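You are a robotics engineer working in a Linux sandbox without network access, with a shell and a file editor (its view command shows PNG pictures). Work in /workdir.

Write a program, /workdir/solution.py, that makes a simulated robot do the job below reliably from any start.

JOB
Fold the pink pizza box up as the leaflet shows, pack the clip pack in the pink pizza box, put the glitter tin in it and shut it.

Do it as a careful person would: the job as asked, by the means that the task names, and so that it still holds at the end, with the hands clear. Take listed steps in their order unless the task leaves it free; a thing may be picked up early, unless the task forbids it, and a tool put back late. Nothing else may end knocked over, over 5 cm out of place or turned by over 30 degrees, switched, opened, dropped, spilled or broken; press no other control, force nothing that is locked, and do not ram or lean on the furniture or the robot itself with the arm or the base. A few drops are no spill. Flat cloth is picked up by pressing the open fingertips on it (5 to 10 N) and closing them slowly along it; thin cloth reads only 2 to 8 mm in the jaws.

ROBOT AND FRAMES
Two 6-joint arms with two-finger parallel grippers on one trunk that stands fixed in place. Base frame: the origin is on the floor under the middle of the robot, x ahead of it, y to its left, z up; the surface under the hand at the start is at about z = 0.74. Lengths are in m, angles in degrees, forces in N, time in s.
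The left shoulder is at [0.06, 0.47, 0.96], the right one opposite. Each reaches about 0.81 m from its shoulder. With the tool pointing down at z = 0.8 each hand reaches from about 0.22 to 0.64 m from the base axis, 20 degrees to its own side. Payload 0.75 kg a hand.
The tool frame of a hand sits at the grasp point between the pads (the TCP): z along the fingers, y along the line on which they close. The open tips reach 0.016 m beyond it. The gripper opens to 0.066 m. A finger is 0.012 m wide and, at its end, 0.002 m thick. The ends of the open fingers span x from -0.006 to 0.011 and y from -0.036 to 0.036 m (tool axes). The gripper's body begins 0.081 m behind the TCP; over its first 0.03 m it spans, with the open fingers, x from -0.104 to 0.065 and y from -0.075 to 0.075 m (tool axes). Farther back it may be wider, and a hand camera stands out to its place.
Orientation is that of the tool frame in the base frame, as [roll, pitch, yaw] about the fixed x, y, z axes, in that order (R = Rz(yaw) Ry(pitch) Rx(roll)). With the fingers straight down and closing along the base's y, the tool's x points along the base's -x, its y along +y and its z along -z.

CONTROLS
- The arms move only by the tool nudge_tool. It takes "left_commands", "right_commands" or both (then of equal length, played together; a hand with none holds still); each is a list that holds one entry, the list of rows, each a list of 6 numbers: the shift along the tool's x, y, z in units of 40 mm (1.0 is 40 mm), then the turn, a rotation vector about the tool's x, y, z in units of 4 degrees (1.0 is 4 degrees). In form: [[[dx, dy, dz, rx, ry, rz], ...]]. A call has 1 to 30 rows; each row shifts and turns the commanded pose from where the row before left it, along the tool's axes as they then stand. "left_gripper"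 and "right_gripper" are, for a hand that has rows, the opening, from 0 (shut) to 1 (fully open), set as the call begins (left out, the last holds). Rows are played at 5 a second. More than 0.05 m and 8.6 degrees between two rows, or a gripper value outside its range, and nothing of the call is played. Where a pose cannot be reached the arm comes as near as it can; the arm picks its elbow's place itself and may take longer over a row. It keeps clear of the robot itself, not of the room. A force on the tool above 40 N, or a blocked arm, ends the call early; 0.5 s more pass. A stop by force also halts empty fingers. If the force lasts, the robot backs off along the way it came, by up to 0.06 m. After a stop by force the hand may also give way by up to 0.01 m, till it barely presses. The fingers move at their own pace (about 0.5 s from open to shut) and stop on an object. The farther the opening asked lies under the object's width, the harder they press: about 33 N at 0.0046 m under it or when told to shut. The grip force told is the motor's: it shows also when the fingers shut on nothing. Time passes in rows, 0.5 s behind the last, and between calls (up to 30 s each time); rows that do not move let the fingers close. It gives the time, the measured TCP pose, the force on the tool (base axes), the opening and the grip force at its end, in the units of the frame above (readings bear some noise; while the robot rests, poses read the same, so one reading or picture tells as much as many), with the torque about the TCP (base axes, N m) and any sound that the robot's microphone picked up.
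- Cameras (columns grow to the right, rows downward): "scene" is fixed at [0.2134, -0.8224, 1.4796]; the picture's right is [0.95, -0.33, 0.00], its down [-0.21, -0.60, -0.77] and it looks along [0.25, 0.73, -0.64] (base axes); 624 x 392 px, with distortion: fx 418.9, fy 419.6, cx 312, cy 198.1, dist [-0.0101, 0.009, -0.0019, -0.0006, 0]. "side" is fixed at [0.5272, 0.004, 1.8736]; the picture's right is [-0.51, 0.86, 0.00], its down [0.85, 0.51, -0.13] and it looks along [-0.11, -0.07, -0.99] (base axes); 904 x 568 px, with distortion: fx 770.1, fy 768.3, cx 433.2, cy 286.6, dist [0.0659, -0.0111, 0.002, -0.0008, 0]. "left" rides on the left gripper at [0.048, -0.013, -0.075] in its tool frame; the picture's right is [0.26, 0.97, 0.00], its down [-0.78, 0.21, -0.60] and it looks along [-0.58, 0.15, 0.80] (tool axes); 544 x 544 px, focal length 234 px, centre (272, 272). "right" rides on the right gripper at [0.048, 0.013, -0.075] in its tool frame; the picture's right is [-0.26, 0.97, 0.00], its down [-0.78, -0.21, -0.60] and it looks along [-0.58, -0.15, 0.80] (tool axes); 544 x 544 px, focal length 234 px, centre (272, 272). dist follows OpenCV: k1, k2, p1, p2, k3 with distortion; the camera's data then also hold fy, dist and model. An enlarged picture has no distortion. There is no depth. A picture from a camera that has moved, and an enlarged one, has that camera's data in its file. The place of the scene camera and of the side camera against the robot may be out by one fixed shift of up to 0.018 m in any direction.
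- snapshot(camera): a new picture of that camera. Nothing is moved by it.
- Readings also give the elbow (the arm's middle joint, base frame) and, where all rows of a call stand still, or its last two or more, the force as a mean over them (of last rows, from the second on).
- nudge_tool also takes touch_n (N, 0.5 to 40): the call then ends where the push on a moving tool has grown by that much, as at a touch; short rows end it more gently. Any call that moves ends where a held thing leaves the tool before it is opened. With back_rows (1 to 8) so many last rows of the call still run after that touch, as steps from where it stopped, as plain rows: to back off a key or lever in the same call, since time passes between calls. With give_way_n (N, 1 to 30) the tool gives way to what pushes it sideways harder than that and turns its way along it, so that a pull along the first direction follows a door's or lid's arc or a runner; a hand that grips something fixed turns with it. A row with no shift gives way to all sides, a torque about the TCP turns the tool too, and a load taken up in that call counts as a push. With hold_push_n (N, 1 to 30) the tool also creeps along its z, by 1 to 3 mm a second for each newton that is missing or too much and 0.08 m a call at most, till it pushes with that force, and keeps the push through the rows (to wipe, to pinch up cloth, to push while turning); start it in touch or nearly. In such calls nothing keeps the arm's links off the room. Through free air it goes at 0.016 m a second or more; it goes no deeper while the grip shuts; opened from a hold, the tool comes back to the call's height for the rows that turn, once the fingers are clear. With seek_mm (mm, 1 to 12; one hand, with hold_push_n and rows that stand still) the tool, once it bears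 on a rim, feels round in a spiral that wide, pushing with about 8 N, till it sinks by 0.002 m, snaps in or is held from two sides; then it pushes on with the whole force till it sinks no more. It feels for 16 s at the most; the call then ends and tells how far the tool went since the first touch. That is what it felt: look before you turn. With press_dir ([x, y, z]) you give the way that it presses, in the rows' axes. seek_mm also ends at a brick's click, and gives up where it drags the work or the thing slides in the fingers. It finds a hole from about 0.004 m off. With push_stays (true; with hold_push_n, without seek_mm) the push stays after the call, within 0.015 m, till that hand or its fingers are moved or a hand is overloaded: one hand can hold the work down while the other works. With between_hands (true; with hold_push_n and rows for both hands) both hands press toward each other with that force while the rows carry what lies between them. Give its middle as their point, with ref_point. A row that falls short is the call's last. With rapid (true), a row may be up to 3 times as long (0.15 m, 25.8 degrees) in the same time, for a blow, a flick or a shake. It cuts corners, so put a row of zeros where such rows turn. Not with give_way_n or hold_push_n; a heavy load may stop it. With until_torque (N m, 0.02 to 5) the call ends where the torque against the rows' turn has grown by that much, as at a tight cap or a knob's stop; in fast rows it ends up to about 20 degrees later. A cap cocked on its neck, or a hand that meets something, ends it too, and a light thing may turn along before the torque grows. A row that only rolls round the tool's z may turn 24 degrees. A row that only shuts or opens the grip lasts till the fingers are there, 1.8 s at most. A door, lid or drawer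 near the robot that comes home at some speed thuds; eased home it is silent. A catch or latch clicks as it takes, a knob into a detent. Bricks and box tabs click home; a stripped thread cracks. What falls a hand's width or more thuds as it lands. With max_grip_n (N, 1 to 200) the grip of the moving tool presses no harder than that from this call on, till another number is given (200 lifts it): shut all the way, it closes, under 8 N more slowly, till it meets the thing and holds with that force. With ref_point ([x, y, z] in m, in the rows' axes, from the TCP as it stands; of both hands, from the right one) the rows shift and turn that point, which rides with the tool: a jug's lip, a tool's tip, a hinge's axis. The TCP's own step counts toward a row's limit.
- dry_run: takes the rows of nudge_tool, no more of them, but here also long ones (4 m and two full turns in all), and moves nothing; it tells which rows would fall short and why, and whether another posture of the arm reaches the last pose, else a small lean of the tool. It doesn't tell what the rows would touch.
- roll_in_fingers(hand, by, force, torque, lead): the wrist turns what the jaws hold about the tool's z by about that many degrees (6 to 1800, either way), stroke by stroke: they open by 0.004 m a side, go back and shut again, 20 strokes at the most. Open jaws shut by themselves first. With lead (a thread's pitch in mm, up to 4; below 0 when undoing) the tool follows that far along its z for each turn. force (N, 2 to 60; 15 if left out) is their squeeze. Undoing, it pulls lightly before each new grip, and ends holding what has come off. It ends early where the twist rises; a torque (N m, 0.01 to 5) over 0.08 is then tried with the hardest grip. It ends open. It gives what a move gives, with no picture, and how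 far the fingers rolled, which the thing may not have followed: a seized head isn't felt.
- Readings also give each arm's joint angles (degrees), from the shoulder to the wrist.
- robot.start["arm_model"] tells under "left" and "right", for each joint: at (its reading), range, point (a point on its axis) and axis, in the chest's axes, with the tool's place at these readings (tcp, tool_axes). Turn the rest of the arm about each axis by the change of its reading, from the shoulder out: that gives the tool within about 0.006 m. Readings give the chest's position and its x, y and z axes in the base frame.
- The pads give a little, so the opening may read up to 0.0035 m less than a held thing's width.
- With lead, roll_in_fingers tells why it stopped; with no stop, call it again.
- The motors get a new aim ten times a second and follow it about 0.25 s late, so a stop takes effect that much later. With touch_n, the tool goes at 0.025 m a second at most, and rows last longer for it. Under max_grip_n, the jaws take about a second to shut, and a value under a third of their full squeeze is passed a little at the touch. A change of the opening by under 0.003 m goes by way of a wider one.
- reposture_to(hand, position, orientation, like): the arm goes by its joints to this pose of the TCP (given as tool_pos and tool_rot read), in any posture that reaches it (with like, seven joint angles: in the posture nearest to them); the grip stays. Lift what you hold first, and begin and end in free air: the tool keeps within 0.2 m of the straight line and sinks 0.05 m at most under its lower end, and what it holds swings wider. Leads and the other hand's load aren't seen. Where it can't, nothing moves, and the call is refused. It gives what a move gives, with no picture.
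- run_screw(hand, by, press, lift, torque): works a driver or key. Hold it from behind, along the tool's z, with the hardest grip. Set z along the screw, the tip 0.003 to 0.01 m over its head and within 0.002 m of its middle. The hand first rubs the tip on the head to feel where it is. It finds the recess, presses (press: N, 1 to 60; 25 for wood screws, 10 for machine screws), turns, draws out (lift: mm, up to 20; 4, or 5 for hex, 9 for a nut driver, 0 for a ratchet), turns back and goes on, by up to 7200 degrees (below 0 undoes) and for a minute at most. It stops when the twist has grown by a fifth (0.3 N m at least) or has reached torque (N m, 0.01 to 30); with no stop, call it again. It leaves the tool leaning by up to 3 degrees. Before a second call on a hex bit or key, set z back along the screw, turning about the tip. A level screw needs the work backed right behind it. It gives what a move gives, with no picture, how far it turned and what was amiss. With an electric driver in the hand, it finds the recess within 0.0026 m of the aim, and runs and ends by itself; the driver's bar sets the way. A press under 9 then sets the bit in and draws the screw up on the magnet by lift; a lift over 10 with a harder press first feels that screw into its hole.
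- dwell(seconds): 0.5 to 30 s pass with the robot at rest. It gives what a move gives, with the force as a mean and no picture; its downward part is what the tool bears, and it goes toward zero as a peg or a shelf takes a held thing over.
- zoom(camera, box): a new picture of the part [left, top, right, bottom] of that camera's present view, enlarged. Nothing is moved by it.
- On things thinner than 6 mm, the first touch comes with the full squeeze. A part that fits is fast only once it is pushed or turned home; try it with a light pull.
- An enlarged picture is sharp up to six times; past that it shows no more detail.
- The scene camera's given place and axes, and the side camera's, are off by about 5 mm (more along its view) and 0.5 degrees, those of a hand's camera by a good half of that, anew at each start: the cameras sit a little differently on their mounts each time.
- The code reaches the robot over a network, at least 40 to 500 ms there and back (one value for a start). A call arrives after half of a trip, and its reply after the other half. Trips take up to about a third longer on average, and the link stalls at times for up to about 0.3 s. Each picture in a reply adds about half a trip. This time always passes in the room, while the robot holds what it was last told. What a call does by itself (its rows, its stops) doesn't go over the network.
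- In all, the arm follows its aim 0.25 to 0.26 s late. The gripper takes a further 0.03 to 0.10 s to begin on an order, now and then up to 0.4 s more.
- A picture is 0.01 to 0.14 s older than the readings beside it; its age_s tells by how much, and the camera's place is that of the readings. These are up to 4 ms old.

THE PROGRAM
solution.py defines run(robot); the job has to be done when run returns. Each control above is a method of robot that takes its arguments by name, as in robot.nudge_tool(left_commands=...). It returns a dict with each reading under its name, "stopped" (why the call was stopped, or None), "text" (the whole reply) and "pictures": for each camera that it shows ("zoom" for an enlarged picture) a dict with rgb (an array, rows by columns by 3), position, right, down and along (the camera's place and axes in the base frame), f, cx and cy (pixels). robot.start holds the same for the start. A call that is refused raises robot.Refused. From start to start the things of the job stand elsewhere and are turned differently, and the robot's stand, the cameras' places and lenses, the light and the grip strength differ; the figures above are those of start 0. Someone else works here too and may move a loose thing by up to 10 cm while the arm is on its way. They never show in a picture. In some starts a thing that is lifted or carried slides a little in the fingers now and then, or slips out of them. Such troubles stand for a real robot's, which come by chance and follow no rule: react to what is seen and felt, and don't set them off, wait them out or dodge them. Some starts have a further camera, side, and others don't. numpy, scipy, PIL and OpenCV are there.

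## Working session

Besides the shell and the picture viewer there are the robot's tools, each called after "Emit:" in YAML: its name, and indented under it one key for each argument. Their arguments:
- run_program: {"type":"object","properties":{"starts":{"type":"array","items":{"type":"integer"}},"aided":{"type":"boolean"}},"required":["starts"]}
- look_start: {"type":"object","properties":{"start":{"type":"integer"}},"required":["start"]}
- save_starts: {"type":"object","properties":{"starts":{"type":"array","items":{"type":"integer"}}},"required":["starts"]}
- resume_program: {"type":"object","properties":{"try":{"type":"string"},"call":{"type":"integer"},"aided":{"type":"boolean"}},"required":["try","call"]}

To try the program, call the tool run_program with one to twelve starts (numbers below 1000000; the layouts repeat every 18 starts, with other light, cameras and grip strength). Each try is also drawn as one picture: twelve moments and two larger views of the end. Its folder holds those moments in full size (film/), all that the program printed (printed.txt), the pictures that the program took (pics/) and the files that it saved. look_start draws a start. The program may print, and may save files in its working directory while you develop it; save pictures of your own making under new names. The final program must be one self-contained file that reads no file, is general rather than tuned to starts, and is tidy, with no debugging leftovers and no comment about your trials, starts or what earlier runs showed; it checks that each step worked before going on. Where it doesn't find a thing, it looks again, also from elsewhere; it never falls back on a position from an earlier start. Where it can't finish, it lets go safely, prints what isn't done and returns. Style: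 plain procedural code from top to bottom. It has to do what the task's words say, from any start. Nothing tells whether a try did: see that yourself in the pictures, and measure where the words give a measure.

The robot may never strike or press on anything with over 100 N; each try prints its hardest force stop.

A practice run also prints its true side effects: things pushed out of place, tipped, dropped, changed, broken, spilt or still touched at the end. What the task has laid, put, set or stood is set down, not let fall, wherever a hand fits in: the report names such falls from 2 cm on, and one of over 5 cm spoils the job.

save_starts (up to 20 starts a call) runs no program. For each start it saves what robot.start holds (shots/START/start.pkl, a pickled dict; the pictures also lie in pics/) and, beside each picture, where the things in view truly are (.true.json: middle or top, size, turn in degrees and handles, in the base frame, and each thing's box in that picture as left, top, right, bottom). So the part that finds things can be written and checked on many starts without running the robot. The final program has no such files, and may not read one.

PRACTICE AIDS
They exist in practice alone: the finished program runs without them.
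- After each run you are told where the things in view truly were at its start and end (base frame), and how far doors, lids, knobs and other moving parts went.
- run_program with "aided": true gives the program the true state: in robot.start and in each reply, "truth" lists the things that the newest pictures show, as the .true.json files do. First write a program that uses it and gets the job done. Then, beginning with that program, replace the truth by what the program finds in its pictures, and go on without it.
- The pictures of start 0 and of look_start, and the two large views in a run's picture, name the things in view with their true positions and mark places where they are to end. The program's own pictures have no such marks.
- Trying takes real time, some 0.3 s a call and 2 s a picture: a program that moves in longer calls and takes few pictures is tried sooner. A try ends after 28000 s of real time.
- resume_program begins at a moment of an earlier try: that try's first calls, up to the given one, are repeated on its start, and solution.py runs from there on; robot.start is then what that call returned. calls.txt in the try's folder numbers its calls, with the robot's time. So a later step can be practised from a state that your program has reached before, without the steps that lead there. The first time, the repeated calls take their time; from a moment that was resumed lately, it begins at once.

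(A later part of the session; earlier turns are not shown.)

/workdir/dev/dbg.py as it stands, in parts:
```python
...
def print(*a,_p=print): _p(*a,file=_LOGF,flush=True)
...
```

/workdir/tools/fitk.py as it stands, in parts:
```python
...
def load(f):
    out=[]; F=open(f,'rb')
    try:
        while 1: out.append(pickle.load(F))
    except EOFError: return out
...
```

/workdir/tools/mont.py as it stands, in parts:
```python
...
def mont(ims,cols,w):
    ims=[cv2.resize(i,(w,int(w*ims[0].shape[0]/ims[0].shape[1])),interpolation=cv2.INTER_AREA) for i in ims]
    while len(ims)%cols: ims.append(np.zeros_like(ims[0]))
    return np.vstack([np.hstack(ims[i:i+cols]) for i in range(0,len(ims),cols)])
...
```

```bash
cd /workdir && for s in 2 17; do echo == $s; sed -n '/CP back_ears/,/CP wings/p' runs/034_start$s/log.txt | cut -c1-130; done
```

```text
== 2
CP back_ears 259
caught  t388 r 110,-270,1 e-3,0,-2 F7,-1,35 w50.5  B364,-98,0 
CUT stopped in row 5 (right hand): the force on the tool passed its limit at 43 N (t [] first_stroke 626
lost    t390 l 0,104,27 e0,0,0 F-0,0,-0 w8.4 fw=8.3 B364,-98,0 
again   t391 l 0,104,27 e-2,3,-3 F-3,3,7 w8.4  B364,-98,0 
first (8, 12, 0.003) F18 z1.6 G0 t391 r 106,-269,12 e-0,0,-0 F-2,-1,1 w48.1  B364,-98,0 
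SEEN    t394  B364,-99,0 
a64 w51 P22 t401 r 105,-269,20 e6,1,-1 F12,1,24 w50.4 fw=32 B363,-99,-1 
SEEN    t405 fw=29 B362,-99,-1 
CUT stopped in row 7 (right hand): the held thing left the tool; the commanded pose  [] stroke 656
lost    t413 l 2,102,26 e0,0,0 F1,-1,5 w8.4 fw=106 B363,-100,-1 
CUT stopped in row 1 (right hand): the held thing left the tool; the commanded pose  [] move 282
again   t414 l 2,102,27 e0,0,0 F-0,0,4 w8.4 fw=104 B363,-100,-1 
a29 w58 P20 t414 r 92,-270,15 e0,0,0 F1,-0,1 w29.7  B363,-100,-1 
SEEN    t418 fw=58 B360,-100,-2 
a168 w10 P18 t429 r 68,-270,7 e5,0,1 F6,0,18 w9.0 fw=165 B360,-100,-2 
CUT  ["right hand out of reach, approached as far as the arm can: row 1 (row 1: the arm can't take that pose from this posture; sh
SEEN    t434 fw=92 B359,-101,-3 
caught  t443 r -2,-374,1 e-2,0,-2 F0,-9,25 w51.9  B359,-101,-2 
first (8, 12, 0.003) F17 z1.7 G7 t445 r -2,-366,16 e-2,3,-1 F-4,-10,27 w47.7 flap=45 B361,-99,-2 
SEEN    t449 flap=18 B362,-99,-2 
CUT stopped in row 6 (right hand): the held thing left the tool; the commanded pose  [] stroke 656
a18 w58 P25 t456 r -2,-360,16 e0,0,0 F-2,-2,11 w38.5 flap=83 B362,-100,-2 
CUT stopped in row 1 (right hand): the held thing left the tool; the commanded pose  [] ease_off 636
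SEEN    t462 flap=45 B362,-100,-2 
a158 w12 P15 t472 r -2,-342,7 e-2,-8,1 F-2,-5,23 w8.7 flap=152 B362,-100,-2 
SEEN    t478 flap=84 B364,-97,-1 
caught  t491 r -111,-271,2 e2,-1,-1 F-5,-1,6 w50.3  B404,-105,-1 
first (8, 12, 0.003) F18 z1.9 G0 t494 r -99,-272,14 e9,-2,-4 F-7,-0,15 w40.2  B406,-105,0 
SEEN    t499  B406,-104,0 
caught  t504 r -113,-271,2 e0,-1,-1 F-7,-0,11 w49.8  B406,-104,0 
first (10, 10, 0.003) F22 z1.5 G0 t506 r -101,-272,13 e7,-2,-4 F-5,-0,9 w37.0  B408,-104,0 
SEEN    t511  B408,-104,1 
caught  t516 r -114,-272,2 e-0,-2,-1 F2,-0,19 w45.3  B408,-104,1 
first (12, None, 0.009) F16 z1.8 G9 t519 r -112,-272,14 e-3,-2,-3 F-5,-1,23 w39.2 nw=38 B408,-104,1 
SEEN    t525 nw=14 B410,-103,1 
a72 w49 P20 t532 r -101,-271,18 e-5,-1,-1 F-8,-2,24 w41.6 nw=69 B410,-103,1 
SEEN    t536 nw=33 B413,-102,2 
CUT stopped in row 2 (right hand): the held thing left the tool; the commanded pose  [] stroke 656
lost    t545 l 3,103,26 e0,0,0 F1,-2,5 w8.4 nw=130 B412,-102,2 
again   t547 l 3,103,26 e0,0,-0 F3,-6,5 w8.4 nw=131 B412,-102,2 
a100 w39 P25 t547 r -87,-272,8 e-1,-0,1 F-1,-0,8 w9.1  B412,-102,2 
SEEN    t553 nw=73 B416,-100,4 
a170 w10 P13 t564 r -65,-272,6 e-10,-2,0 F-15,-1,28 w6.8 nw=168 B415,-100,3 
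SEEN    t569 nw=94 B420,-98,4 
CP wings 407
== 17
CP back_ears 251
caught  t347 r 114,-271,2 e1,-1,-1 F15,1,27 w51.6  B365,-97,1 
first (8, 12, 0.003) F20 z2.1 G0 t349 r 100,-271,13 e-7,-1,-5 F-2,-3,36 w34.9  B364,-97,0 
SEEN    t352  B363,-98,0 
caught  t358 r 112,-270,2 e-1,-0,-1 F8,-1,27 w52.9  B362,-97,0 
CUT stopped in row 6 (right hand): the force on the tool passed its limit at 44 N (t [] first_stroke 626
lost    t360 l -0,104,28 e0,0,0 F-0,1,-0 w8.3 fw=17 B362,-97,0 
again   t361 l 0,102,27 e-2,2,-3 F-6,8,17 w8.3  B362,-98,0 
first (10, 10, 0.003) F20 z2.2 G0 t361 r 107,-270,17 e1,-0,1 F1,1,1 w50.4  B362,-98,0 
SEEN    t365  B363,-98,0 
a75 w48 P16 t372 r 100,-274,17 e3,-4,-2 F9,-1,17 w40.6 fw=53 B360,-99,-2 
SEEN    t376 fw=29 B359,-98,-3 
CUT stopped in row 2 (right hand): the held thing left the tool; the commanded pose  [] stroke 656
lost    t385 l 1,103,27 e0,0,0 F-1,2,1 w8.6 fw=123 B356,-99,-4 
again   t386 l 1,103,27 e-1,1,-3 F2,-4,2 w8.6  B356,-99,-4 
a123 w22 P19 t386 r 84,-271,8 e0,0,0 F-0,1,4 w3.8  B356,-99,-4 
SEEN    t390 fw=68 B357,-99,-3 
a176 w4 P16 t400 r 60,-270,9 e6,0,5 F2,-1,25 w0.1 fw=172 B358,-99,-2 
SEEN    t405 fw=94 B358,-99,-2 
caught  t413 r -2,-374,2 e-2,1,-1 F0,-10,18 w51.6  B359,-99,-1 
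first (8, 12, 0.003) F22 z1.4 G5 t415 r -1,-366,17 e-1,4,-1 F-4,-9,27 w47.7 flap=45 B360,-97,-2 
SEEN    t418 flap=18 B361,-97,-1 
a77 w47 P23 t424 r 0,-364,17 e0,-7,-1 F2,-5,23 w39.1 flap=72 B361,-97,-1 
SEEN    t429 flap=35 B362,-96,-1 
a153 w12 P21 t437 r -2,-345,7 e-2,-8,1 F-3,-6,26 w7.2 flap=147 B362,-97,-1 
SEEN    t442 flap=80 B364,-96,-1 
caught  t454 r -113,-271,2 e-0,-1,-1 F-10,-2,15 w49.2  B408,-106,0 
first (8, 12, 0.003) F17 z1.8 G0 t457 r -100,-271,14 e7,-1,-3 F-9,-1,17 w40.0  B409,-105,1 
SEEN    t462  B410,-105,1 
caught  t466 r -114,-271,1 e-1,-1,-1 F-9,-2,17 w49.3 top=84 B410,-105,1 
first (10, 10, 0.003) F17 z1.7 G0 t469 r -104,-271,14 e3,-1,-3 F-8,-1,17 w40.0  B410,-105,1 
SEEN    t473  B411,-104,2 
caught  t478 r -116,-270,2 e-2,-0,-1 F0,-0,19 w44.1  B411,-104,1 
first (12, None, 0.009) F16 z1.6 G0 t481 r -108,-271,12 e1,-1,-5 F0,1,16 w31.1  B411,-104,1 
SEEN    t486  B413,-103,2 
caught  t491 r -113,-272,1 e-1,-2,-1 F-10,-2,17 w50.0 nw=1.2 B412,-103,2 
first (8, 12, 0.003) F16 z1.9 G6 t493 r -104,-272,16 e3,-2,-2 F-12,-2,25 w46.7 nw=43 B414,-103,2 
SEEN    t497 nw=16 B415,-102,3 
a74 w48 P25 t503 r -101,-270,18 e-6,-0,-0 F-7,-2,28 w41.1 nw=73 B414,-103,2 
CUT stopped in row 1 (right hand): the force on the tool passed its limit at 42 N (t [] ease_off 636
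lost    t504 l 2,105,26 e0,0,0 F-2,1,5 w8.5 nw=33 B417,-102,3 
again   t505 l 2,104,27 e1,2,-3 F3,-4,3 w8.5  B417,-102,3 
SEEN    t508  B417,-102,3 
a152 w12 P18 t518 r -85,-272,7 e-9,-2,1 F-8,-2,28 w6.3 nw=146 B416,-102,3 
SEEN    t523 nw=80 B419,-101,3 
a177 w4 P22 t533 r -65,-270,6 e-12,-0,2 F-14,-3,34 w5.6 nw=170 B417,-101,3 
CUT stopped in row 2 (right hand): the force on the tool passed its limit at 40 N (t [] ease_off 639
lost    t536 l 2,105,29 e0,0,0 F-2,4,0 w8.6 nw=127 B422,-99,4 
again   t537 l 2,105,27 e5,5,-3 F1,2,-1 w8.6 nw=130 B422,-99,4 
SEEN    t540 nw=97 B421,-99,4 
CP wings 420
```

```bash
cd /workdir
ls runs/034_start2/snap*.pkl | wc -l; ls runs/034_start2/pics | head -80 | tr '\n' ' '; cat tools/m.py; grep CP runs/034_start2/log.txt | tr '\n' ' '; grep -h -E 'CP (first|second)_side' -B1 runs/034_start*/log.txt | grep -o -E '(far|near)=[0-9]+' | tr '\n' ' '
```

```text
69
000_left.json 000_left.png 000_right.json 000_right.png 000_scene.json 000_scene.png 000_side.json 000_side.png 006_left.json 006_left.png 007_right.json 007_right.png 010_left.json 010_left.png 011_right.json 011_right.png 015_left.json 015_left.png 016_right.json 016_right.png 020_left.json 020_left.png 021_right.json 021_right.png 025_left.json 025_left.png 026_right.json 026_right.png 030_left.json 030_left.png 031_right.json 031_right.png 040_right.json 040_right.png 050_right.json 050_right.png 060_right.json 060_right.png 072_right.json 072_right.png 086_right.json 086_right.png 098_right.json 098_right.png 106_right.json 106_right.png 116_right.json 116_right.png 125_right.json 125_right.png 134_right.json 134_right.png 147_right.json 147_right.png 161_right.json 161_right.png 174_right.json 174_right.png 177_left.json 177_left.png 185_left.json 185_left.png 198_left.json 198_left.png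 204_left.json 204_left.png 213_left.json 213_left.png 230_right.json 230_right.png 238_left.json 238_left.png 270_left.json 270_left.png 281_right.json 281_right.png 286_right.json 286_right.png 293_right.json 293_right.png import sys,glob,cv2; sys.path.insert(0,'tools'); from mont import mont
a=sys.argv[1:]; d=sorted(glob.glob('runs/*'))[-1]
if a[0].startswith('runs/'): d=a.pop(0)
cols=int(a.pop(0)); w=int(a.pop(0)); fs=[]
for k in a: fs+=sorted(glob.glob(f'{d}/pics/{k}*.png')) or sorted(glob.glob(f'{d}/{k}*.png'))
ims=[]
for f in fs:
    im=cv2.imread(f); cv2.putText(im,f.split('/')[-1][:-4],(5,22),0,.7,(0,255,255),2); ims.append(im)
cv2.imwrite('view/a.png',mont(ims,cols,w))
CP begin 26 CP first_side 70 CP second_side 146 CP front_ears 181 CP front_up 204 CP front_roll 236 CP back_ears 259 CP wings 407 CP back_up 423 CP goods 444 CP shut 476 near=86 far=90 far=83 near=83 far=86 near=86 far=83 near=88 far=83 near=89 far=84 near=90 far=84 near=91 
```

```bash
cd /workdir && python3 tools/m.py runs/034_start2 4 400 040 050 072 098 125 177 204 213 238 270 286 293; ls runs/034_start2/pics/*.png | tail -42 | xargs -n1 basename | tr '\n' ' '
```

```text
198_left.png 204_left.png 213_left.png 230_right.png 238_left.png 270_left.png 281_right.png 286_right.png 293_right.png 298_right.png 304_right.png 307_right.png 316_right.png 325_right.png 334_right.png 347_right.png 350_right.png 359_right.png 368_right.png 381_right.png 386_right.png 388_right.png 398_right.png 407_right.png 417_right.png 427_right.png 439_right.png 452_right.png 457_right.png 460_right.png 461_scene.png 469_right.png 470_left.png 477_left.png 496_left.png 497_scene.png 498_right.png 520_left.png 521_right.png 524_left.png 525_right.png 526_scene.png 
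```

View /workdir/view/a.png

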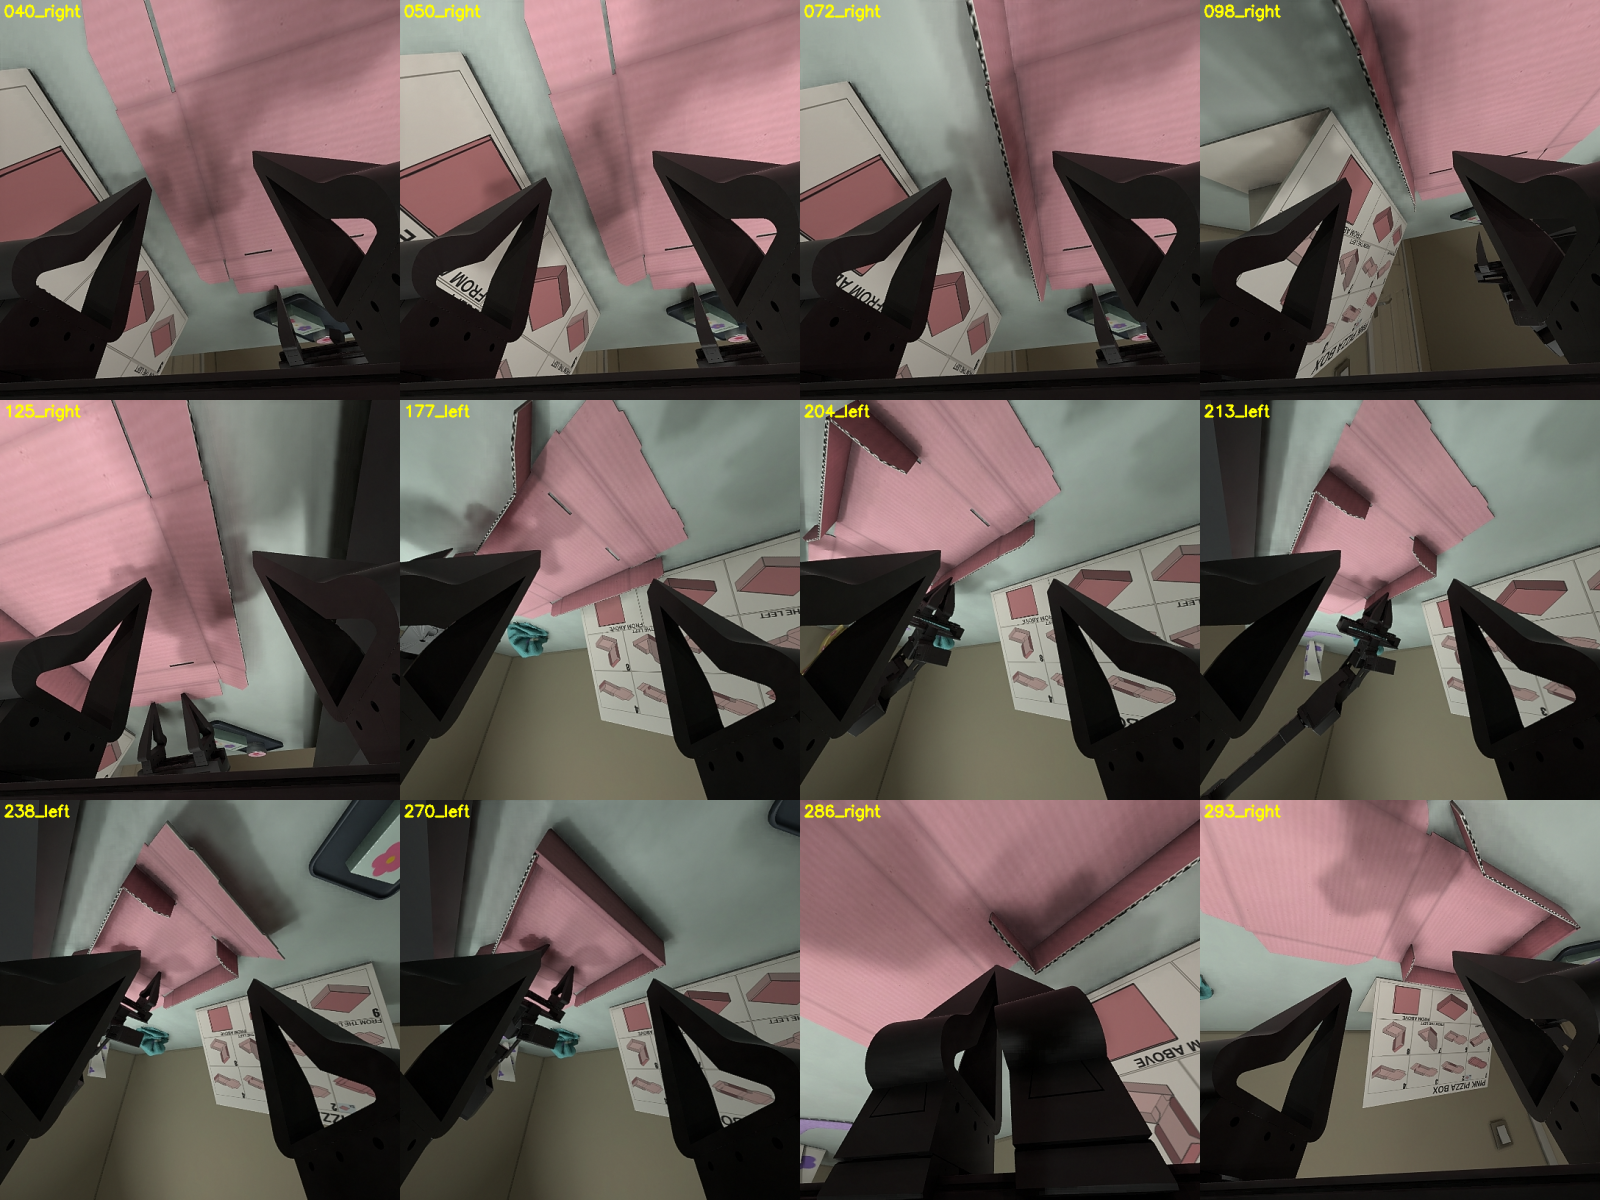

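```bash
cd /workdir && ls shots/0 shots/0/pics && python3 -c "
import sys,cv2; sys.path.insert(0,'tools'); from mont import mont
import glob
ims=[cv2.imread(glob.glob(f'shots/{s}/pics/*scene.png')[0]) for s in range(18)]
cv2.imwrite('view/a.png',mont(ims,4,450))
"
```

```text
shots/0:
pics
start.pkl

shots/0/pics:
000_left.json
000_left.png
000_left.true.json
000_right.json
000_right.png
000_right.true.json
000_scene.json
000_scene.png
000_scene.true.json
000_side.json
000_side.png
000_side.true.json
```

View /workdir/view/a.png

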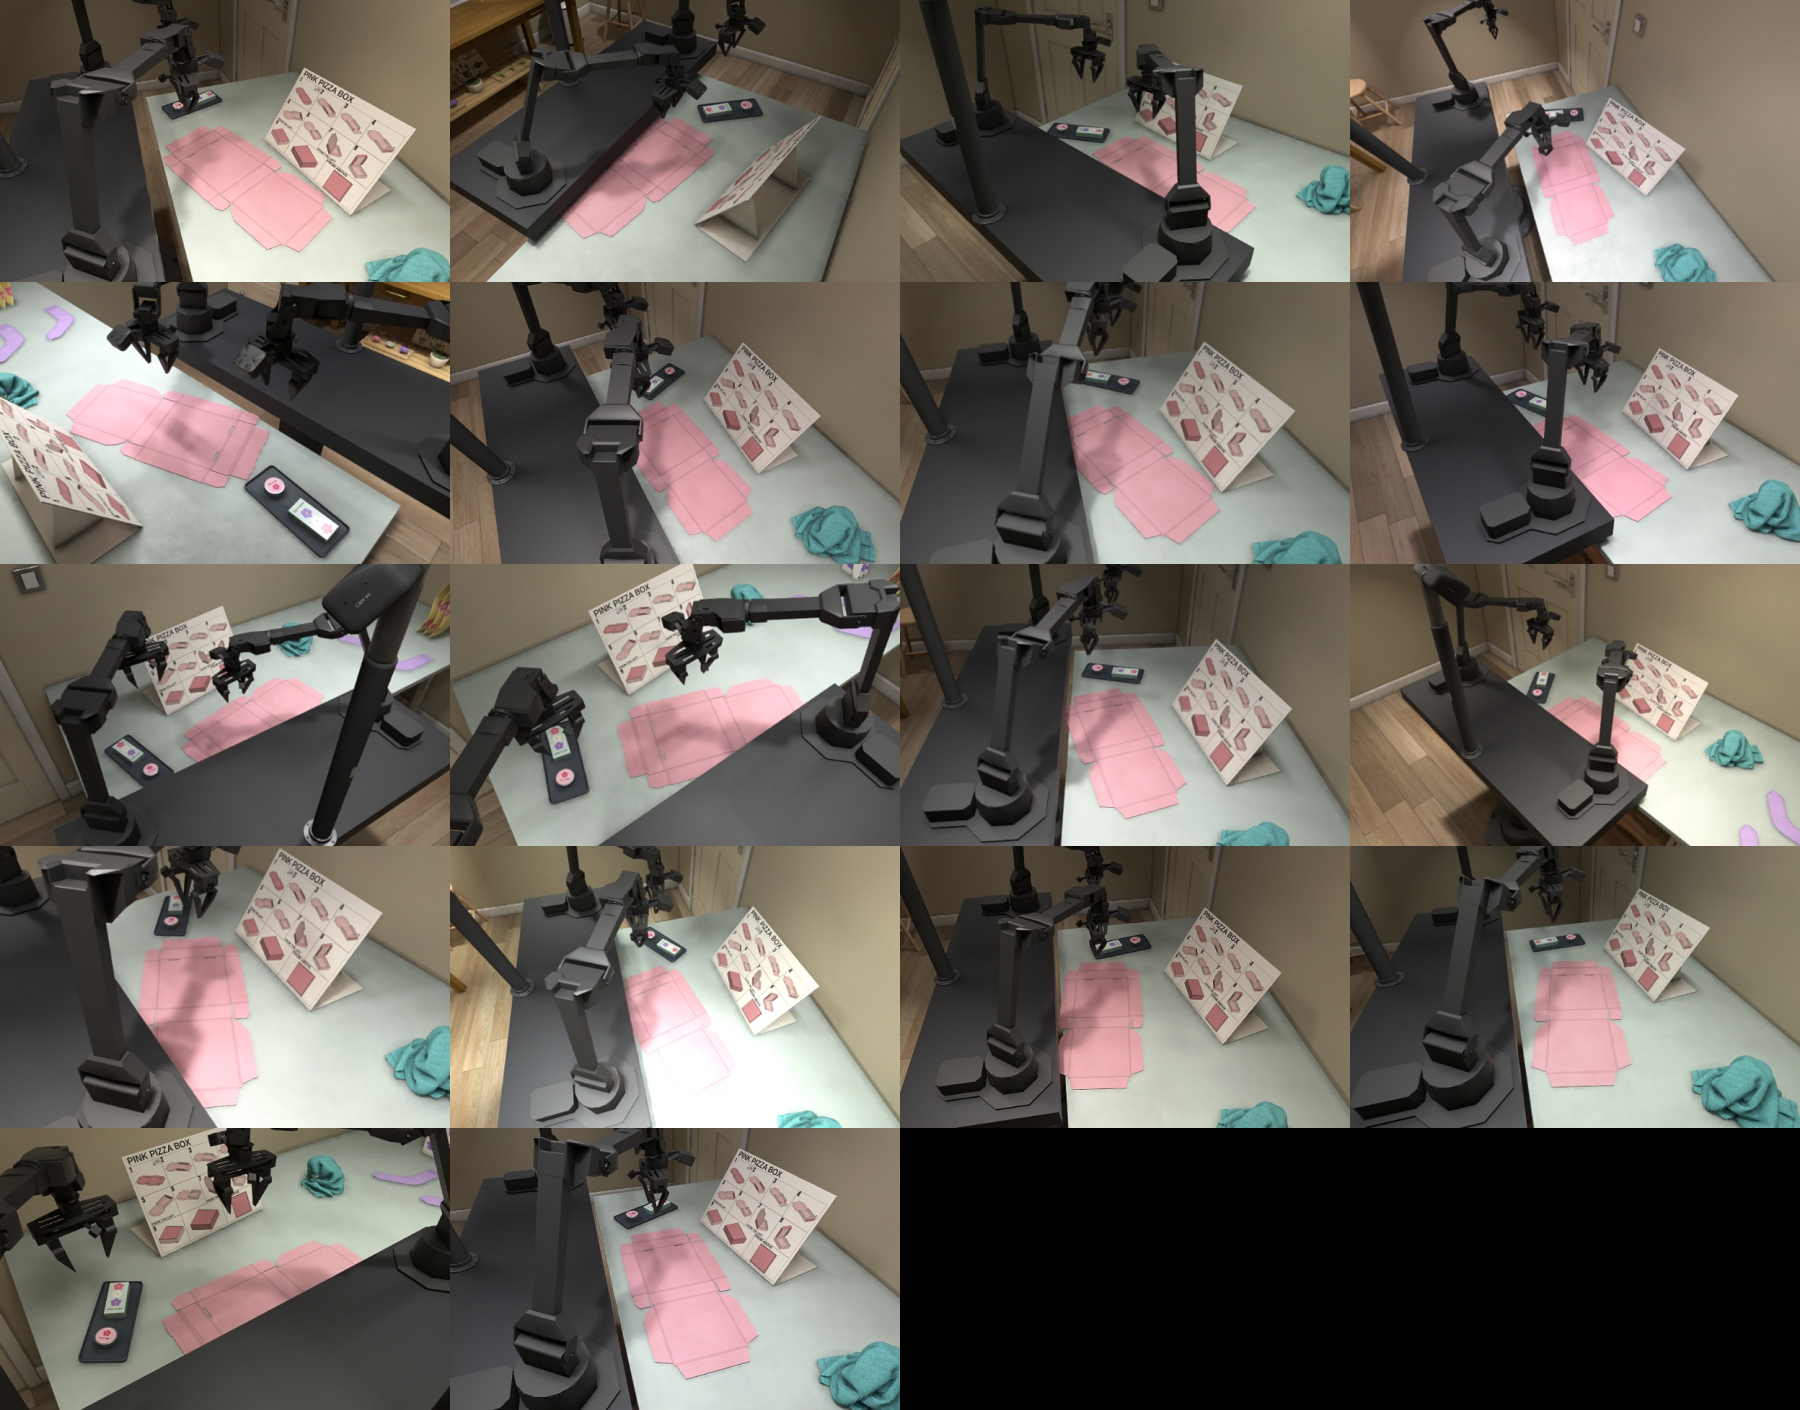

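Emit:
save_starts:
  starts: [100,101,102,103,104,105,106,107,108,109,110,111,112,113,114,115,116,117,121,139]

```text
shots/100: start.pkl, pics/000_scene.true.json, pics/000_right.true.json, pics/000_left.true.json, pics/000_side.true.json
shots/101: start.pkl, pics/000_scene.true.json, pics/000_right.true.json, pics/000_left.true.json, pics/000_side.true.json
shots/102: start.pkl, pics/000_scene.true.json, pics/000_right.true.json, pics/000_left.true.json, pics/000_side.true.json
shots/103: start.pkl, pics/000_scene.true.json, pics/000_right.true.json, pics/000_left.true.json, pics/000_side.true.json
shots/104: start.pkl, pics/000_scene.true.json, pics/000_right.true.json, pics/000_left.true.json, pics/000_side.true.json
shots/105: start.pkl, pics/000_scene.true.json, pics/000_right.true.json, pics/000_left.true.json, pics/000_side.true.json
shots/106: start.pkl, pics/000_scene.true.json, pics/000_right.true.json, pics/000_left.true.json, pics/000_side.true.json
shots/107: start.pkl, pics/000_scene.true.json, pics/000_right.true.json, pics/000_left.true.json, pics/000_side.true.json
shots/108: start.pkl, pics/000_scene.true.json, pics/000_right.true.json, pics/000_left.true.json, pics/000_side.true.json
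shots/109: start.pkl, pics/000_scene.true.json, pics/000_right.true.json, pics/000_left.true.json, pics/000_side.true.json
shots/110: start.pkl, pics/000_scene.true.json, pics/000_right.true.json, pics/000_left.true.json, pics/000_side.true.json
shots/111: start.pkl, pics/000_scene.true.json, pics/000_right.true.json, pics/000_left.true.json, pics/000_side.true.json
shots/112: start.pkl, pics/000_scene.true.json, pics/000_right.true.json, pics/000_left.true.json, pics/000_side.true.json
shots/113: start.pkl, pics/000_scene.true.json, pics/000_right.true.json, pics/000_left.true.json, pics/000_side.true.json
shots/114: start.pkl, pics/000_scene.true.json, pics/000_right.true.json, pics/000_left.true.json, pics/000_side.true.json
shots/115: start.pkl, pics/000_scene.true.json, pics/000_right.true.json, pics/000_left.true.json, pics/000_side.true.json
shots/116: start.pkl, pics/000_scene.true.json, pics/000_right.true.json, pics/000_left.true.json, pics/000_side.true.json
shots/117: start.pkl, pics/000_scene.true.json, pics/000_right.true.json, pics/000_left.true.json, pics/000_side.true.json
shots/121: start.pkl, pics/000_scene.true.json, pics/000_right.true.json, pics/000_left.true.json, pics/000_side.true.json
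shots/139: start.pkl, pics/000_scene.true.json, pics/000_right.true.json, pics/000_left.true.json, pics/000_side.true.json
```

```bash
cd /workdir && python3 -c "
import sys,cv2; sys.path.insert(0,'tools'); from mont import mont
import glob,os
S=sorted(map(int,os.listdir('shots'))); ims=[]
for s in S:
  for h in ('left','right'):
    im=cv2.imread(f'shots/{s}/pics/000_{h}.png')[:330]; cv2.putText(im,str(s),(5,50),0,1.8,(0,255,255),4); ims.append(im)
cv2.imwrite('view/a.png',mont(ims,8,220))
"
```

```text
(no output)
```

View /workdir/view/a.png

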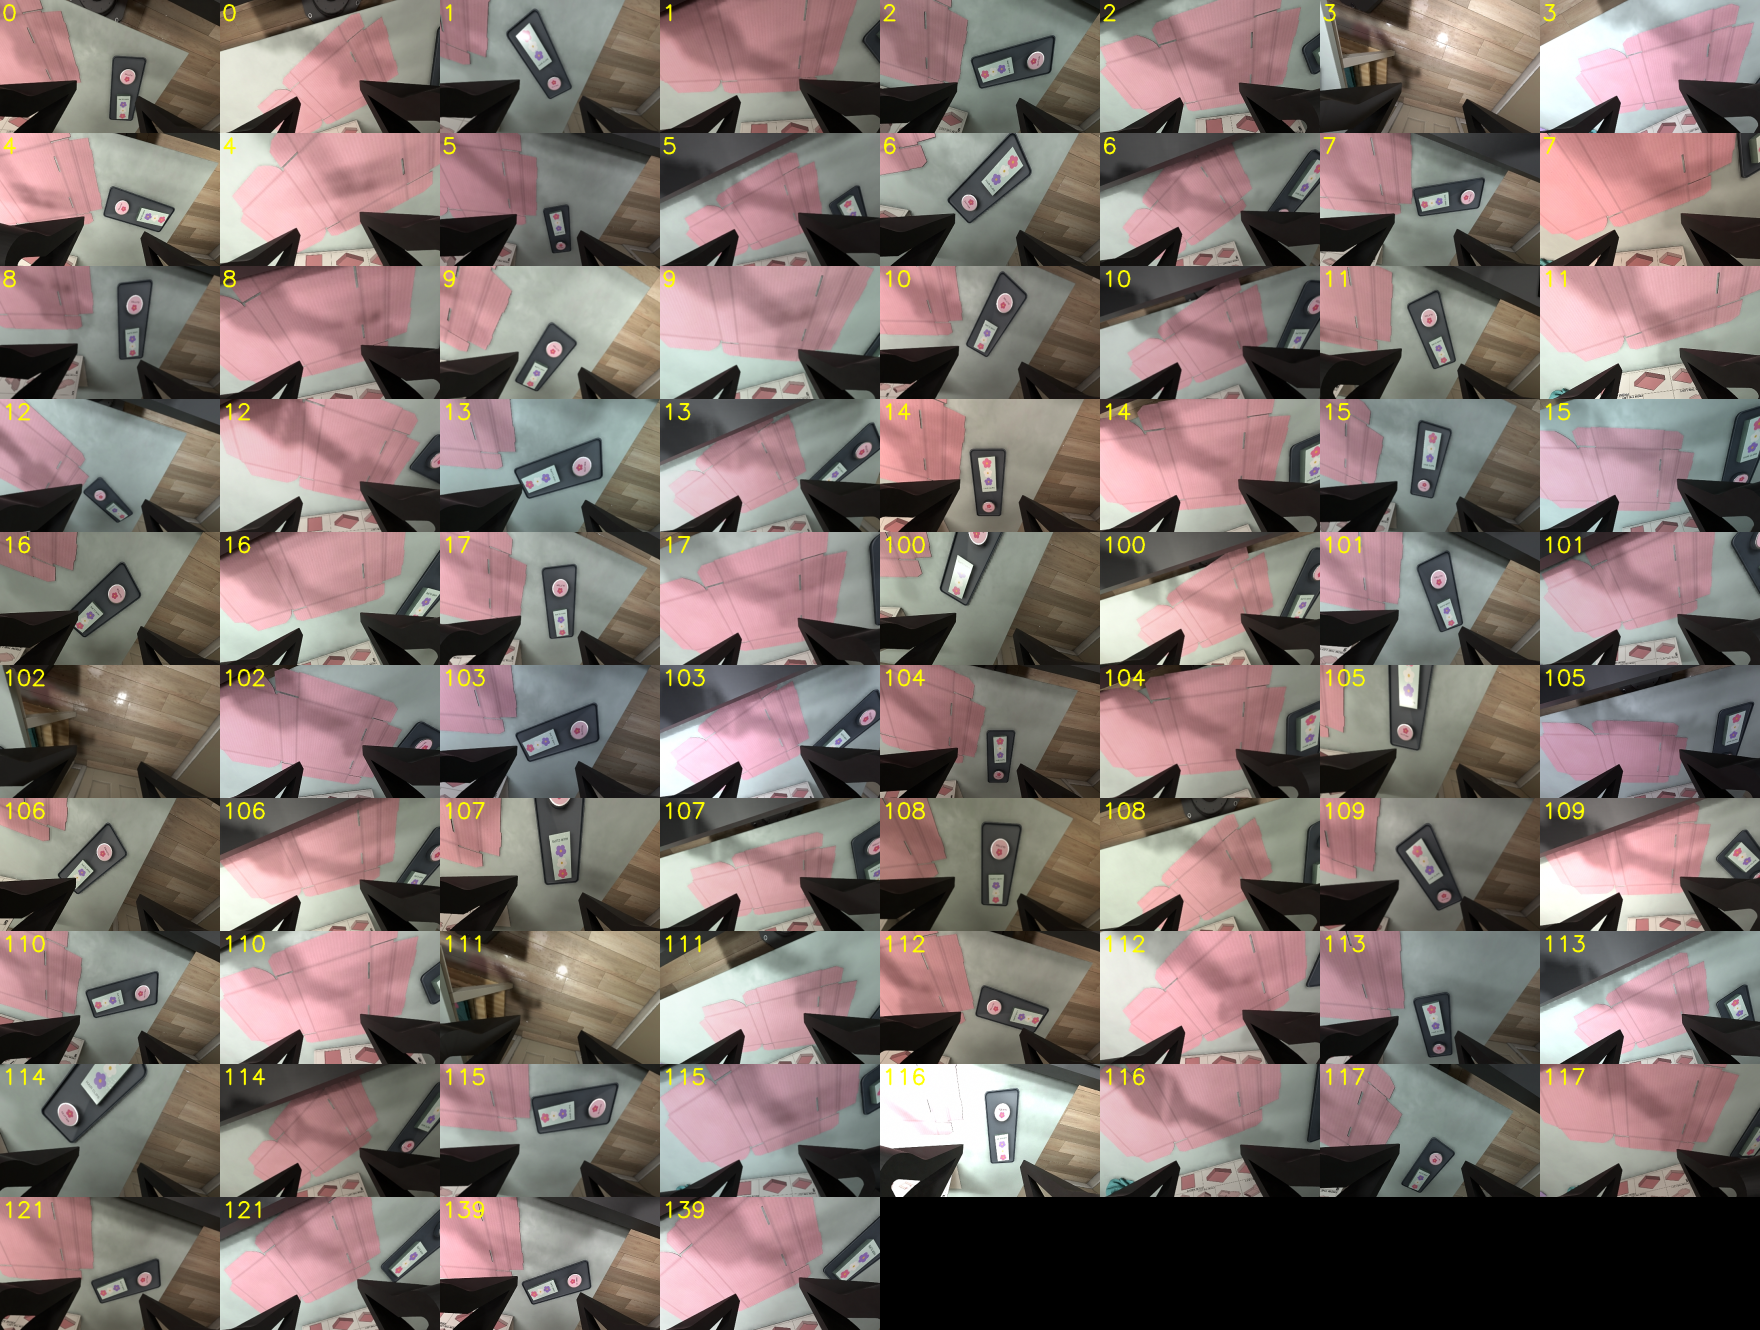

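```bash
cd /workdir && cat > tools/col.py <<'E'
import pickle,os,sys,numpy as np,cv2
exec(open('dev/arm.py').read()); exec(open('dev/box.py').read())
rows=[]
for s in sorted(map(int,os.listdir('shots'))):
    st=pickle.load(open(f'shots/{s}/start.pkl','rb'))
    for h in ('left','right'):
        p=st['pictures'][h]; im=cv2.blur(p['rgb'].astype(np.float32),(5,5))[:260].reshape(-1,3); L=im.mean(1); im=im[L>70]; L=L[L>70]
        c=(.6*im[:,0]+.4*im[:,2]-im[:,1])/L
        hh,e=np.histogram(c,np.arange(-.15,.45,.01)); e=e[:-1]+.005
        a=e[e<.06][hh[e<.06].argmax()]; b=e[e>.06][hh[e>.06].argmax()]
        rows.append((s,h[0],a,b,np.percentile(c,5),np.median(L),(im.max(1)>253).mean()))
for i in range(0,len(rows),2): print('  '.join('%d%s tab%.2f pink%.2f p5 %.2f L%.0f sat%.2f'%r for r in rows[i:i+2]))
E
python3 tools/col.py; cat shots/116/pics/000_left.json
```

```text
0l tab-0.04 pink0.22 p5 -0.05 L144 sat0.00  0r tab-0.03 pink0.23 p5 -0.04 L152 sat0.00
1l tab-0.05 pink0.22 p5 -0.06 L134 sat0.00  1r tab-0.04 pink0.23 p5 -0.05 L129 sat0.00
2l tab-0.08 pink0.20 p5 -0.09 L124 sat0.00  2r tab-0.07 pink0.20 p5 -0.07 L143 sat0.00
3l tab0.03 pink0.07 p5 -0.04 L153 sat0.00  3r tab-0.03 pink0.22 p5 -0.04 L195 sat0.31
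4l tab-0.05 pink0.21 p5 -0.06 L174 sat0.05  4r tab-0.03 pink0.21 p5 -0.05 L188 sat0.14
5l tab-0.03 pink0.23 p5 -0.04 L118 sat0.00  5r tab-0.04 pink0.22 p5 -0.05 L130 sat0.00
6l tab-0.05 pink0.21 p5 -0.07 L140 sat0.00  6r tab-0.05 pink0.22 p5 -0.06 L135 sat0.00
7l tab-0.06 pink0.21 p5 -0.07 L140 sat0.00  7r tab-0.02 pink0.27 p5 -0.02 L158 sat0.20
8l tab-0.04 pink0.22 p5 -0.06 L127 sat0.00  8r tab-0.04 pink0.23 p5 -0.05 L146 sat0.00
9l tab-0.05 pink0.21 p5 -0.06 L175 sat0.00  9r tab-0.07 pink0.18 p5 -0.08 L164 sat0.00
10l tab-0.03 pink0.23 p5 -0.04 L130 sat0.00  10r tab-0.05 pink0.22 p5 -0.06 L129 sat0.00
11l tab-0.05 pink0.20 p5 -0.07 L144 sat0.00  11r tab-0.06 pink0.20 p5 -0.07 L181 sat0.13
12l tab-0.06 pink0.19 p5 -0.07 L156 sat0.00  12r tab-0.03 pink0.22 p5 -0.05 L167 sat0.00
13l tab-0.07 pink0.17 p5 -0.09 L151 sat0.00  13r tab-0.06 pink0.20 p5 -0.07 L142 sat0.00
14l tab-0.01 pink0.26 p5 -0.03 L151 sat0.01  14r tab-0.05 pink0.22 p5 -0.06 L158 sat0.12
15l tab-0.06 pink0.19 p5 -0.07 L134 sat0.00  15r tab-0.08 pink0.17 p5 -0.10 L162 sat0.00
16l tab-0.06 pink0.21 p5 -0.07 L121 sat0.00  16r tab-0.06 pink0.20 p5 -0.07 L166 sat0.05
17l tab-0.04 pink0.21 p5 -0.06 L153 sat0.00  17r tab-0.03 pink0.22 p5 -0.04 L163 sat0.00
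100l tab-0.06 pink0.19 p5 -0.07 L135 sat0.01  100r tab-0.01 pink0.21 p5 -0.06 L154 sat0.00
101l tab-0.05 pink0.20 p5 -0.06 L149 sat0.00  101r tab-0.05 pink0.20 p5 -0.06 L157 sat0.00
102l tab0.02 pink0.10 p5 -0.06 L113 sat0.00  102r tab-0.05 pink0.21 p5 -0.06 L145 sat0.00
103l tab-0.03 pink0.21 p5 -0.04 L131 sat0.00  103r tab-0.03 pink0.22 p5 -0.04 L156 sat0.15
104l tab-0.03 pink0.23 p5 -0.04 L115 sat0.00  104r tab-0.04 pink0.23 p5 -0.05 L137 sat0.00
105l tab-0.05 pink0.21 p5 -0.06 L132 sat0.01  105r tab-0.01 pink0.24 p5 -0.03 L126 sat0.00
106l tab-0.05 pink0.22 p5 -0.06 L139 sat0.00  106r tab-0.06 pink0.21 p5 -0.07 L148 sat0.10
107l tab-0.04 pink0.22 p5 -0.06 L137 sat0.00  107r tab-0.07 pink0.19 p5 -0.08 L150 sat0.00
108l tab-0.06 pink0.23 p5 -0.07 L115 sat0.00  108r tab-0.06 pink0.20 p5 -0.08 L146 sat0.00
109l tab-0.02 pink0.24 p5 -0.04 L126 sat0.00  109r tab0.02 pink0.23 p5 -0.04 L165 sat0.21
110l tab-0.05 pink0.21 p5 -0.06 L142 sat0.00  110r tab-0.04 pink0.22 p5 -0.05 L177 sat0.16
111l tab-0.01 pink0.09 p5 -0.04 L132 sat0.00  111r tab-0.07 pink0.18 p5 -0.08 L159 sat0.00
112l tab-0.03 pink0.24 p5 -0.04 L137 sat0.00  112r tab-0.02 pink0.24 p5 -0.03 L178 sat0.10
113l tab-0.05 pink0.22 p5 -0.07 L128 sat0.00  113r tab-0.06 pink0.20 p5 -0.07 L158 sat0.12
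114l tab-0.06 pink0.14 p5 -0.07 L123 sat0.00  114r tab-0.05 pink0.22 p5 -0.06 L119 sat0.00
115l tab-0.05 pink0.21 p5 -0.06 L139 sat0.00  115r tab-0.06 pink0.19 p5 -0.07 L154 sat0.00
116l tab0.01 pink0.11 p5 -0.07 L238 sat0.47  116r tab-0.06 pink0.20 p5 -0.07 L149 sat0.00
117l tab-0.07 pink0.19 p5 -0.08 L133 sat0.00  117r tab-0.04 pink0.24 p5 -0.05 L140 sat0.00
121l tab-0.04 pink0.23 p5 -0.05 L133 sat0.00  121r tab-0.05 pink0.22 p5 -0.06 L159 sat0.04
139l tab-0.02 pink0.23 p5 -0.03 L158 sat0.04  139r tab-0.04 pink0.22 p5 -0.05 L161 sat0.01
{"position": [0.2755, 0.2507, 1.1357], "right": [-0.2536, 0.9673, 0.0106], "down": [0.7831, 0.1989, 0.5893], "along": [0.5679, 0.1578, -0.8078], "f": 233.5, "cx": 272.0, "cy": 272.0, "age_s": 0.035}
```

```bash
cd /workdir && cat > tools/gmove.py <<'E'
import pickle,glob,sys,numpy as np
for d in sorted(glob.glob('runs/%s_*'%sys.argv[1])):
    last={}
    for f in sorted(glob.glob(d+'/snap*.pkl')):
        try: kw,p,t,A,B=pickle.load(open(f,'rb'))
        except Exception: continue
        for x in t or []:
            if 'pizza' in x['name'] or 'centre' not in x: continue
            c=np.array(x['centre'])
            if x['name'] in last and np.linalg.norm(c-last[x['name']][0])>.003: print(d[-7:],x['name'],last[x['name']][1],'->',f[-7:-4],last[x['name']][0],c,x.get('yaw'))
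            last[x['name']]=(c,f[-7:-4])
E
python3 tools/gmove.py 034; python3 tools/gmove.py 033; grep -n -E '^ *(39[4-9]|40[0-9]) ' runs/034_start15/calls.txt | cut -c1-150; python3 -c "
import json;print([t for t in json.load(open('shots/15/pics/000_left.true.json')) if 'pizza' not in t['name']] if isinstance(json.load(open('shots/15/pics/000_left.true.json')),list) else json.load(open('shots/15/pics/000_left.true.json')).keys())"
```

```text
_start0 clip pack 433 -> 450 [0.485 0.324 0.754] [ 0.342 -0.073  0.753] -180.0
_start0 glitter tin 433 -> 450 [0.364 0.292 0.754] [ 0.428 -0.055  0.753] -10.0
_start0 clip pack 452 -> 474 [ 0.342 -0.073  0.753] [ 0.344 -0.07   0.753] -180.0
_start0 glitter tin 452 -> 474 [ 0.428 -0.055  0.753] [ 0.432 -0.051  0.753] -10.0
start15 clip pack 401 -> 418 [0.368 0.289 0.754] [0.399 0.295 0.754] 98.0
start15 glitter tin 401 -> 418 [0.492 0.296 0.754] [ 0.428 -0.055  0.753] 158.0
start15 glitter tin 420 -> 442 [ 0.428 -0.055  0.753] [ 0.435 -0.049  0.753] 159.0
start17 clip pack 443 -> 460 [0.44  0.299 0.754] [ 0.339 -0.075  0.753] 179.0
start17 glitter tin 443 -> 460 [0.325 0.251 0.754] [ 0.426 -0.057  0.753] -3.0
start17 clip pack 462 -> 484 [ 0.339 -0.075  0.753] [ 0.343 -0.075  0.753] -180.0
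start17 glitter tin 462 -> 484 [ 0.426 -0.057  0.753] [ 0.429 -0.055  0.753] -2.0
_start2 clip pack 430 -> 447 [0.38  0.23  0.754] [ 0.34  -0.076  0.753] 179.0
_start2 glitter tin 430 -> 447 [0.318 0.338 0.754] [ 0.425 -0.059  0.753] -86.0
_start2 clip pack 449 -> 471 [ 0.34  -0.076  0.753] [ 0.342 -0.069  0.753] 179.0
_start2 glitter tin 449 -> 471 [ 0.425 -0.059  0.753] [ 0.428 -0.05   0.753] -86.0
_start5 clip pack 442 -> 459 [0.447 0.214 0.754] [ 0.344 -0.074  0.753] 179.0
_start5 glitter tin 442 -> 459 [0.564 0.258 0.754] [ 0.428 -0.057  0.753] 130.0
_start5 clip pack 461 -> 483 [ 0.344 -0.074  0.753] [ 0.35  -0.063  0.753] 179.0
_start5 glitter tin 461 -> 483 [ 0.428 -0.057  0.753] [ 0.435 -0.047  0.753] 129.0
_start6 clip pack 462 -> 479 [0.344 0.34  0.754] [ 0.343 -0.075  0.753] 179.0
_start6 glitter tin 462 -> 479 [0.445 0.266 0.754] [ 0.428 -0.057  0.753] 118.0
_start6 clip pack 481 -> 503 [ 0.343 -0.075  0.753] [ 0.349 -0.063  0.753] 179.0
_start6 glitter tin 481 -> 503 [ 0.428 -0.057  0.753] [ 0.435 -0.045  0.753] 118.0
start15 clip pack 372 -> 389 [0.368 0.289 0.754] [ 0.344 -0.081  0.753] 180.0
start15 glitter tin 372 -> 389 [0.492 0.296 0.754] [ 0.428 -0.058  0.753] 158.0
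start17 clip pack 442 -> 459 [0.44  0.299 0.754] [ 0.341 -0.076  0.753] -1.0
start17 glitter tin 442 -> 459 [0.325 0.251 0.754] [ 0.426 -0.06   0.753] -3.0
_start2 clip pack 401 -> 418 [0.38  0.23  0.754] [ 0.346 -0.074  0.753] -1.0
_start2 glitter tin 401 -> 418 [0.318 0.338 0.754] [ 0.431 -0.058  0.753] -86.0
394:394 650.4 s snapshot
395:395 651.9 s nudge_tool
396:396 653.6 s nudge_tool
397:397 654.9 s nudge_tool
398:398 656.7 s nudge_tool
399:399 659.4 s reposture_to
400:400 660.6 s nudge_tool
401:401 661.0 s snapshot
402:402 663.5 s reposture_to
403:403 665.7 s nudge_tool
404:404 672.3 s nudge_tool
405:405 677.2 s nudge_tool
406:406 679.6 s nudge_tool
407:407 681.6 s nudge_tool
408:408 683.5 s nudge_tool
409:409 688.8 s reposture_to
dict_keys(['time_s', 'things'])
```

```bash
cd /workdir && python3 tools/m.py runs/034_start2 4 400 307 316 359 407 457 460 470 477 496 498 520 521; python3 -c "
import cv2,numpy as np
a=cv2.imread('view/a.png'); b=[cv2.resize(cv2.imread(f'shots/{s}/pics/000_left.png')[:300,100:400],(400,400),interpolation=cv2.INTER_CUBIC) for s in (107,114,105,1)]
cv2.imwrite('view/a.png',np.vstack([a,np.hstack(b)]))"
```

```text
(no output)
```

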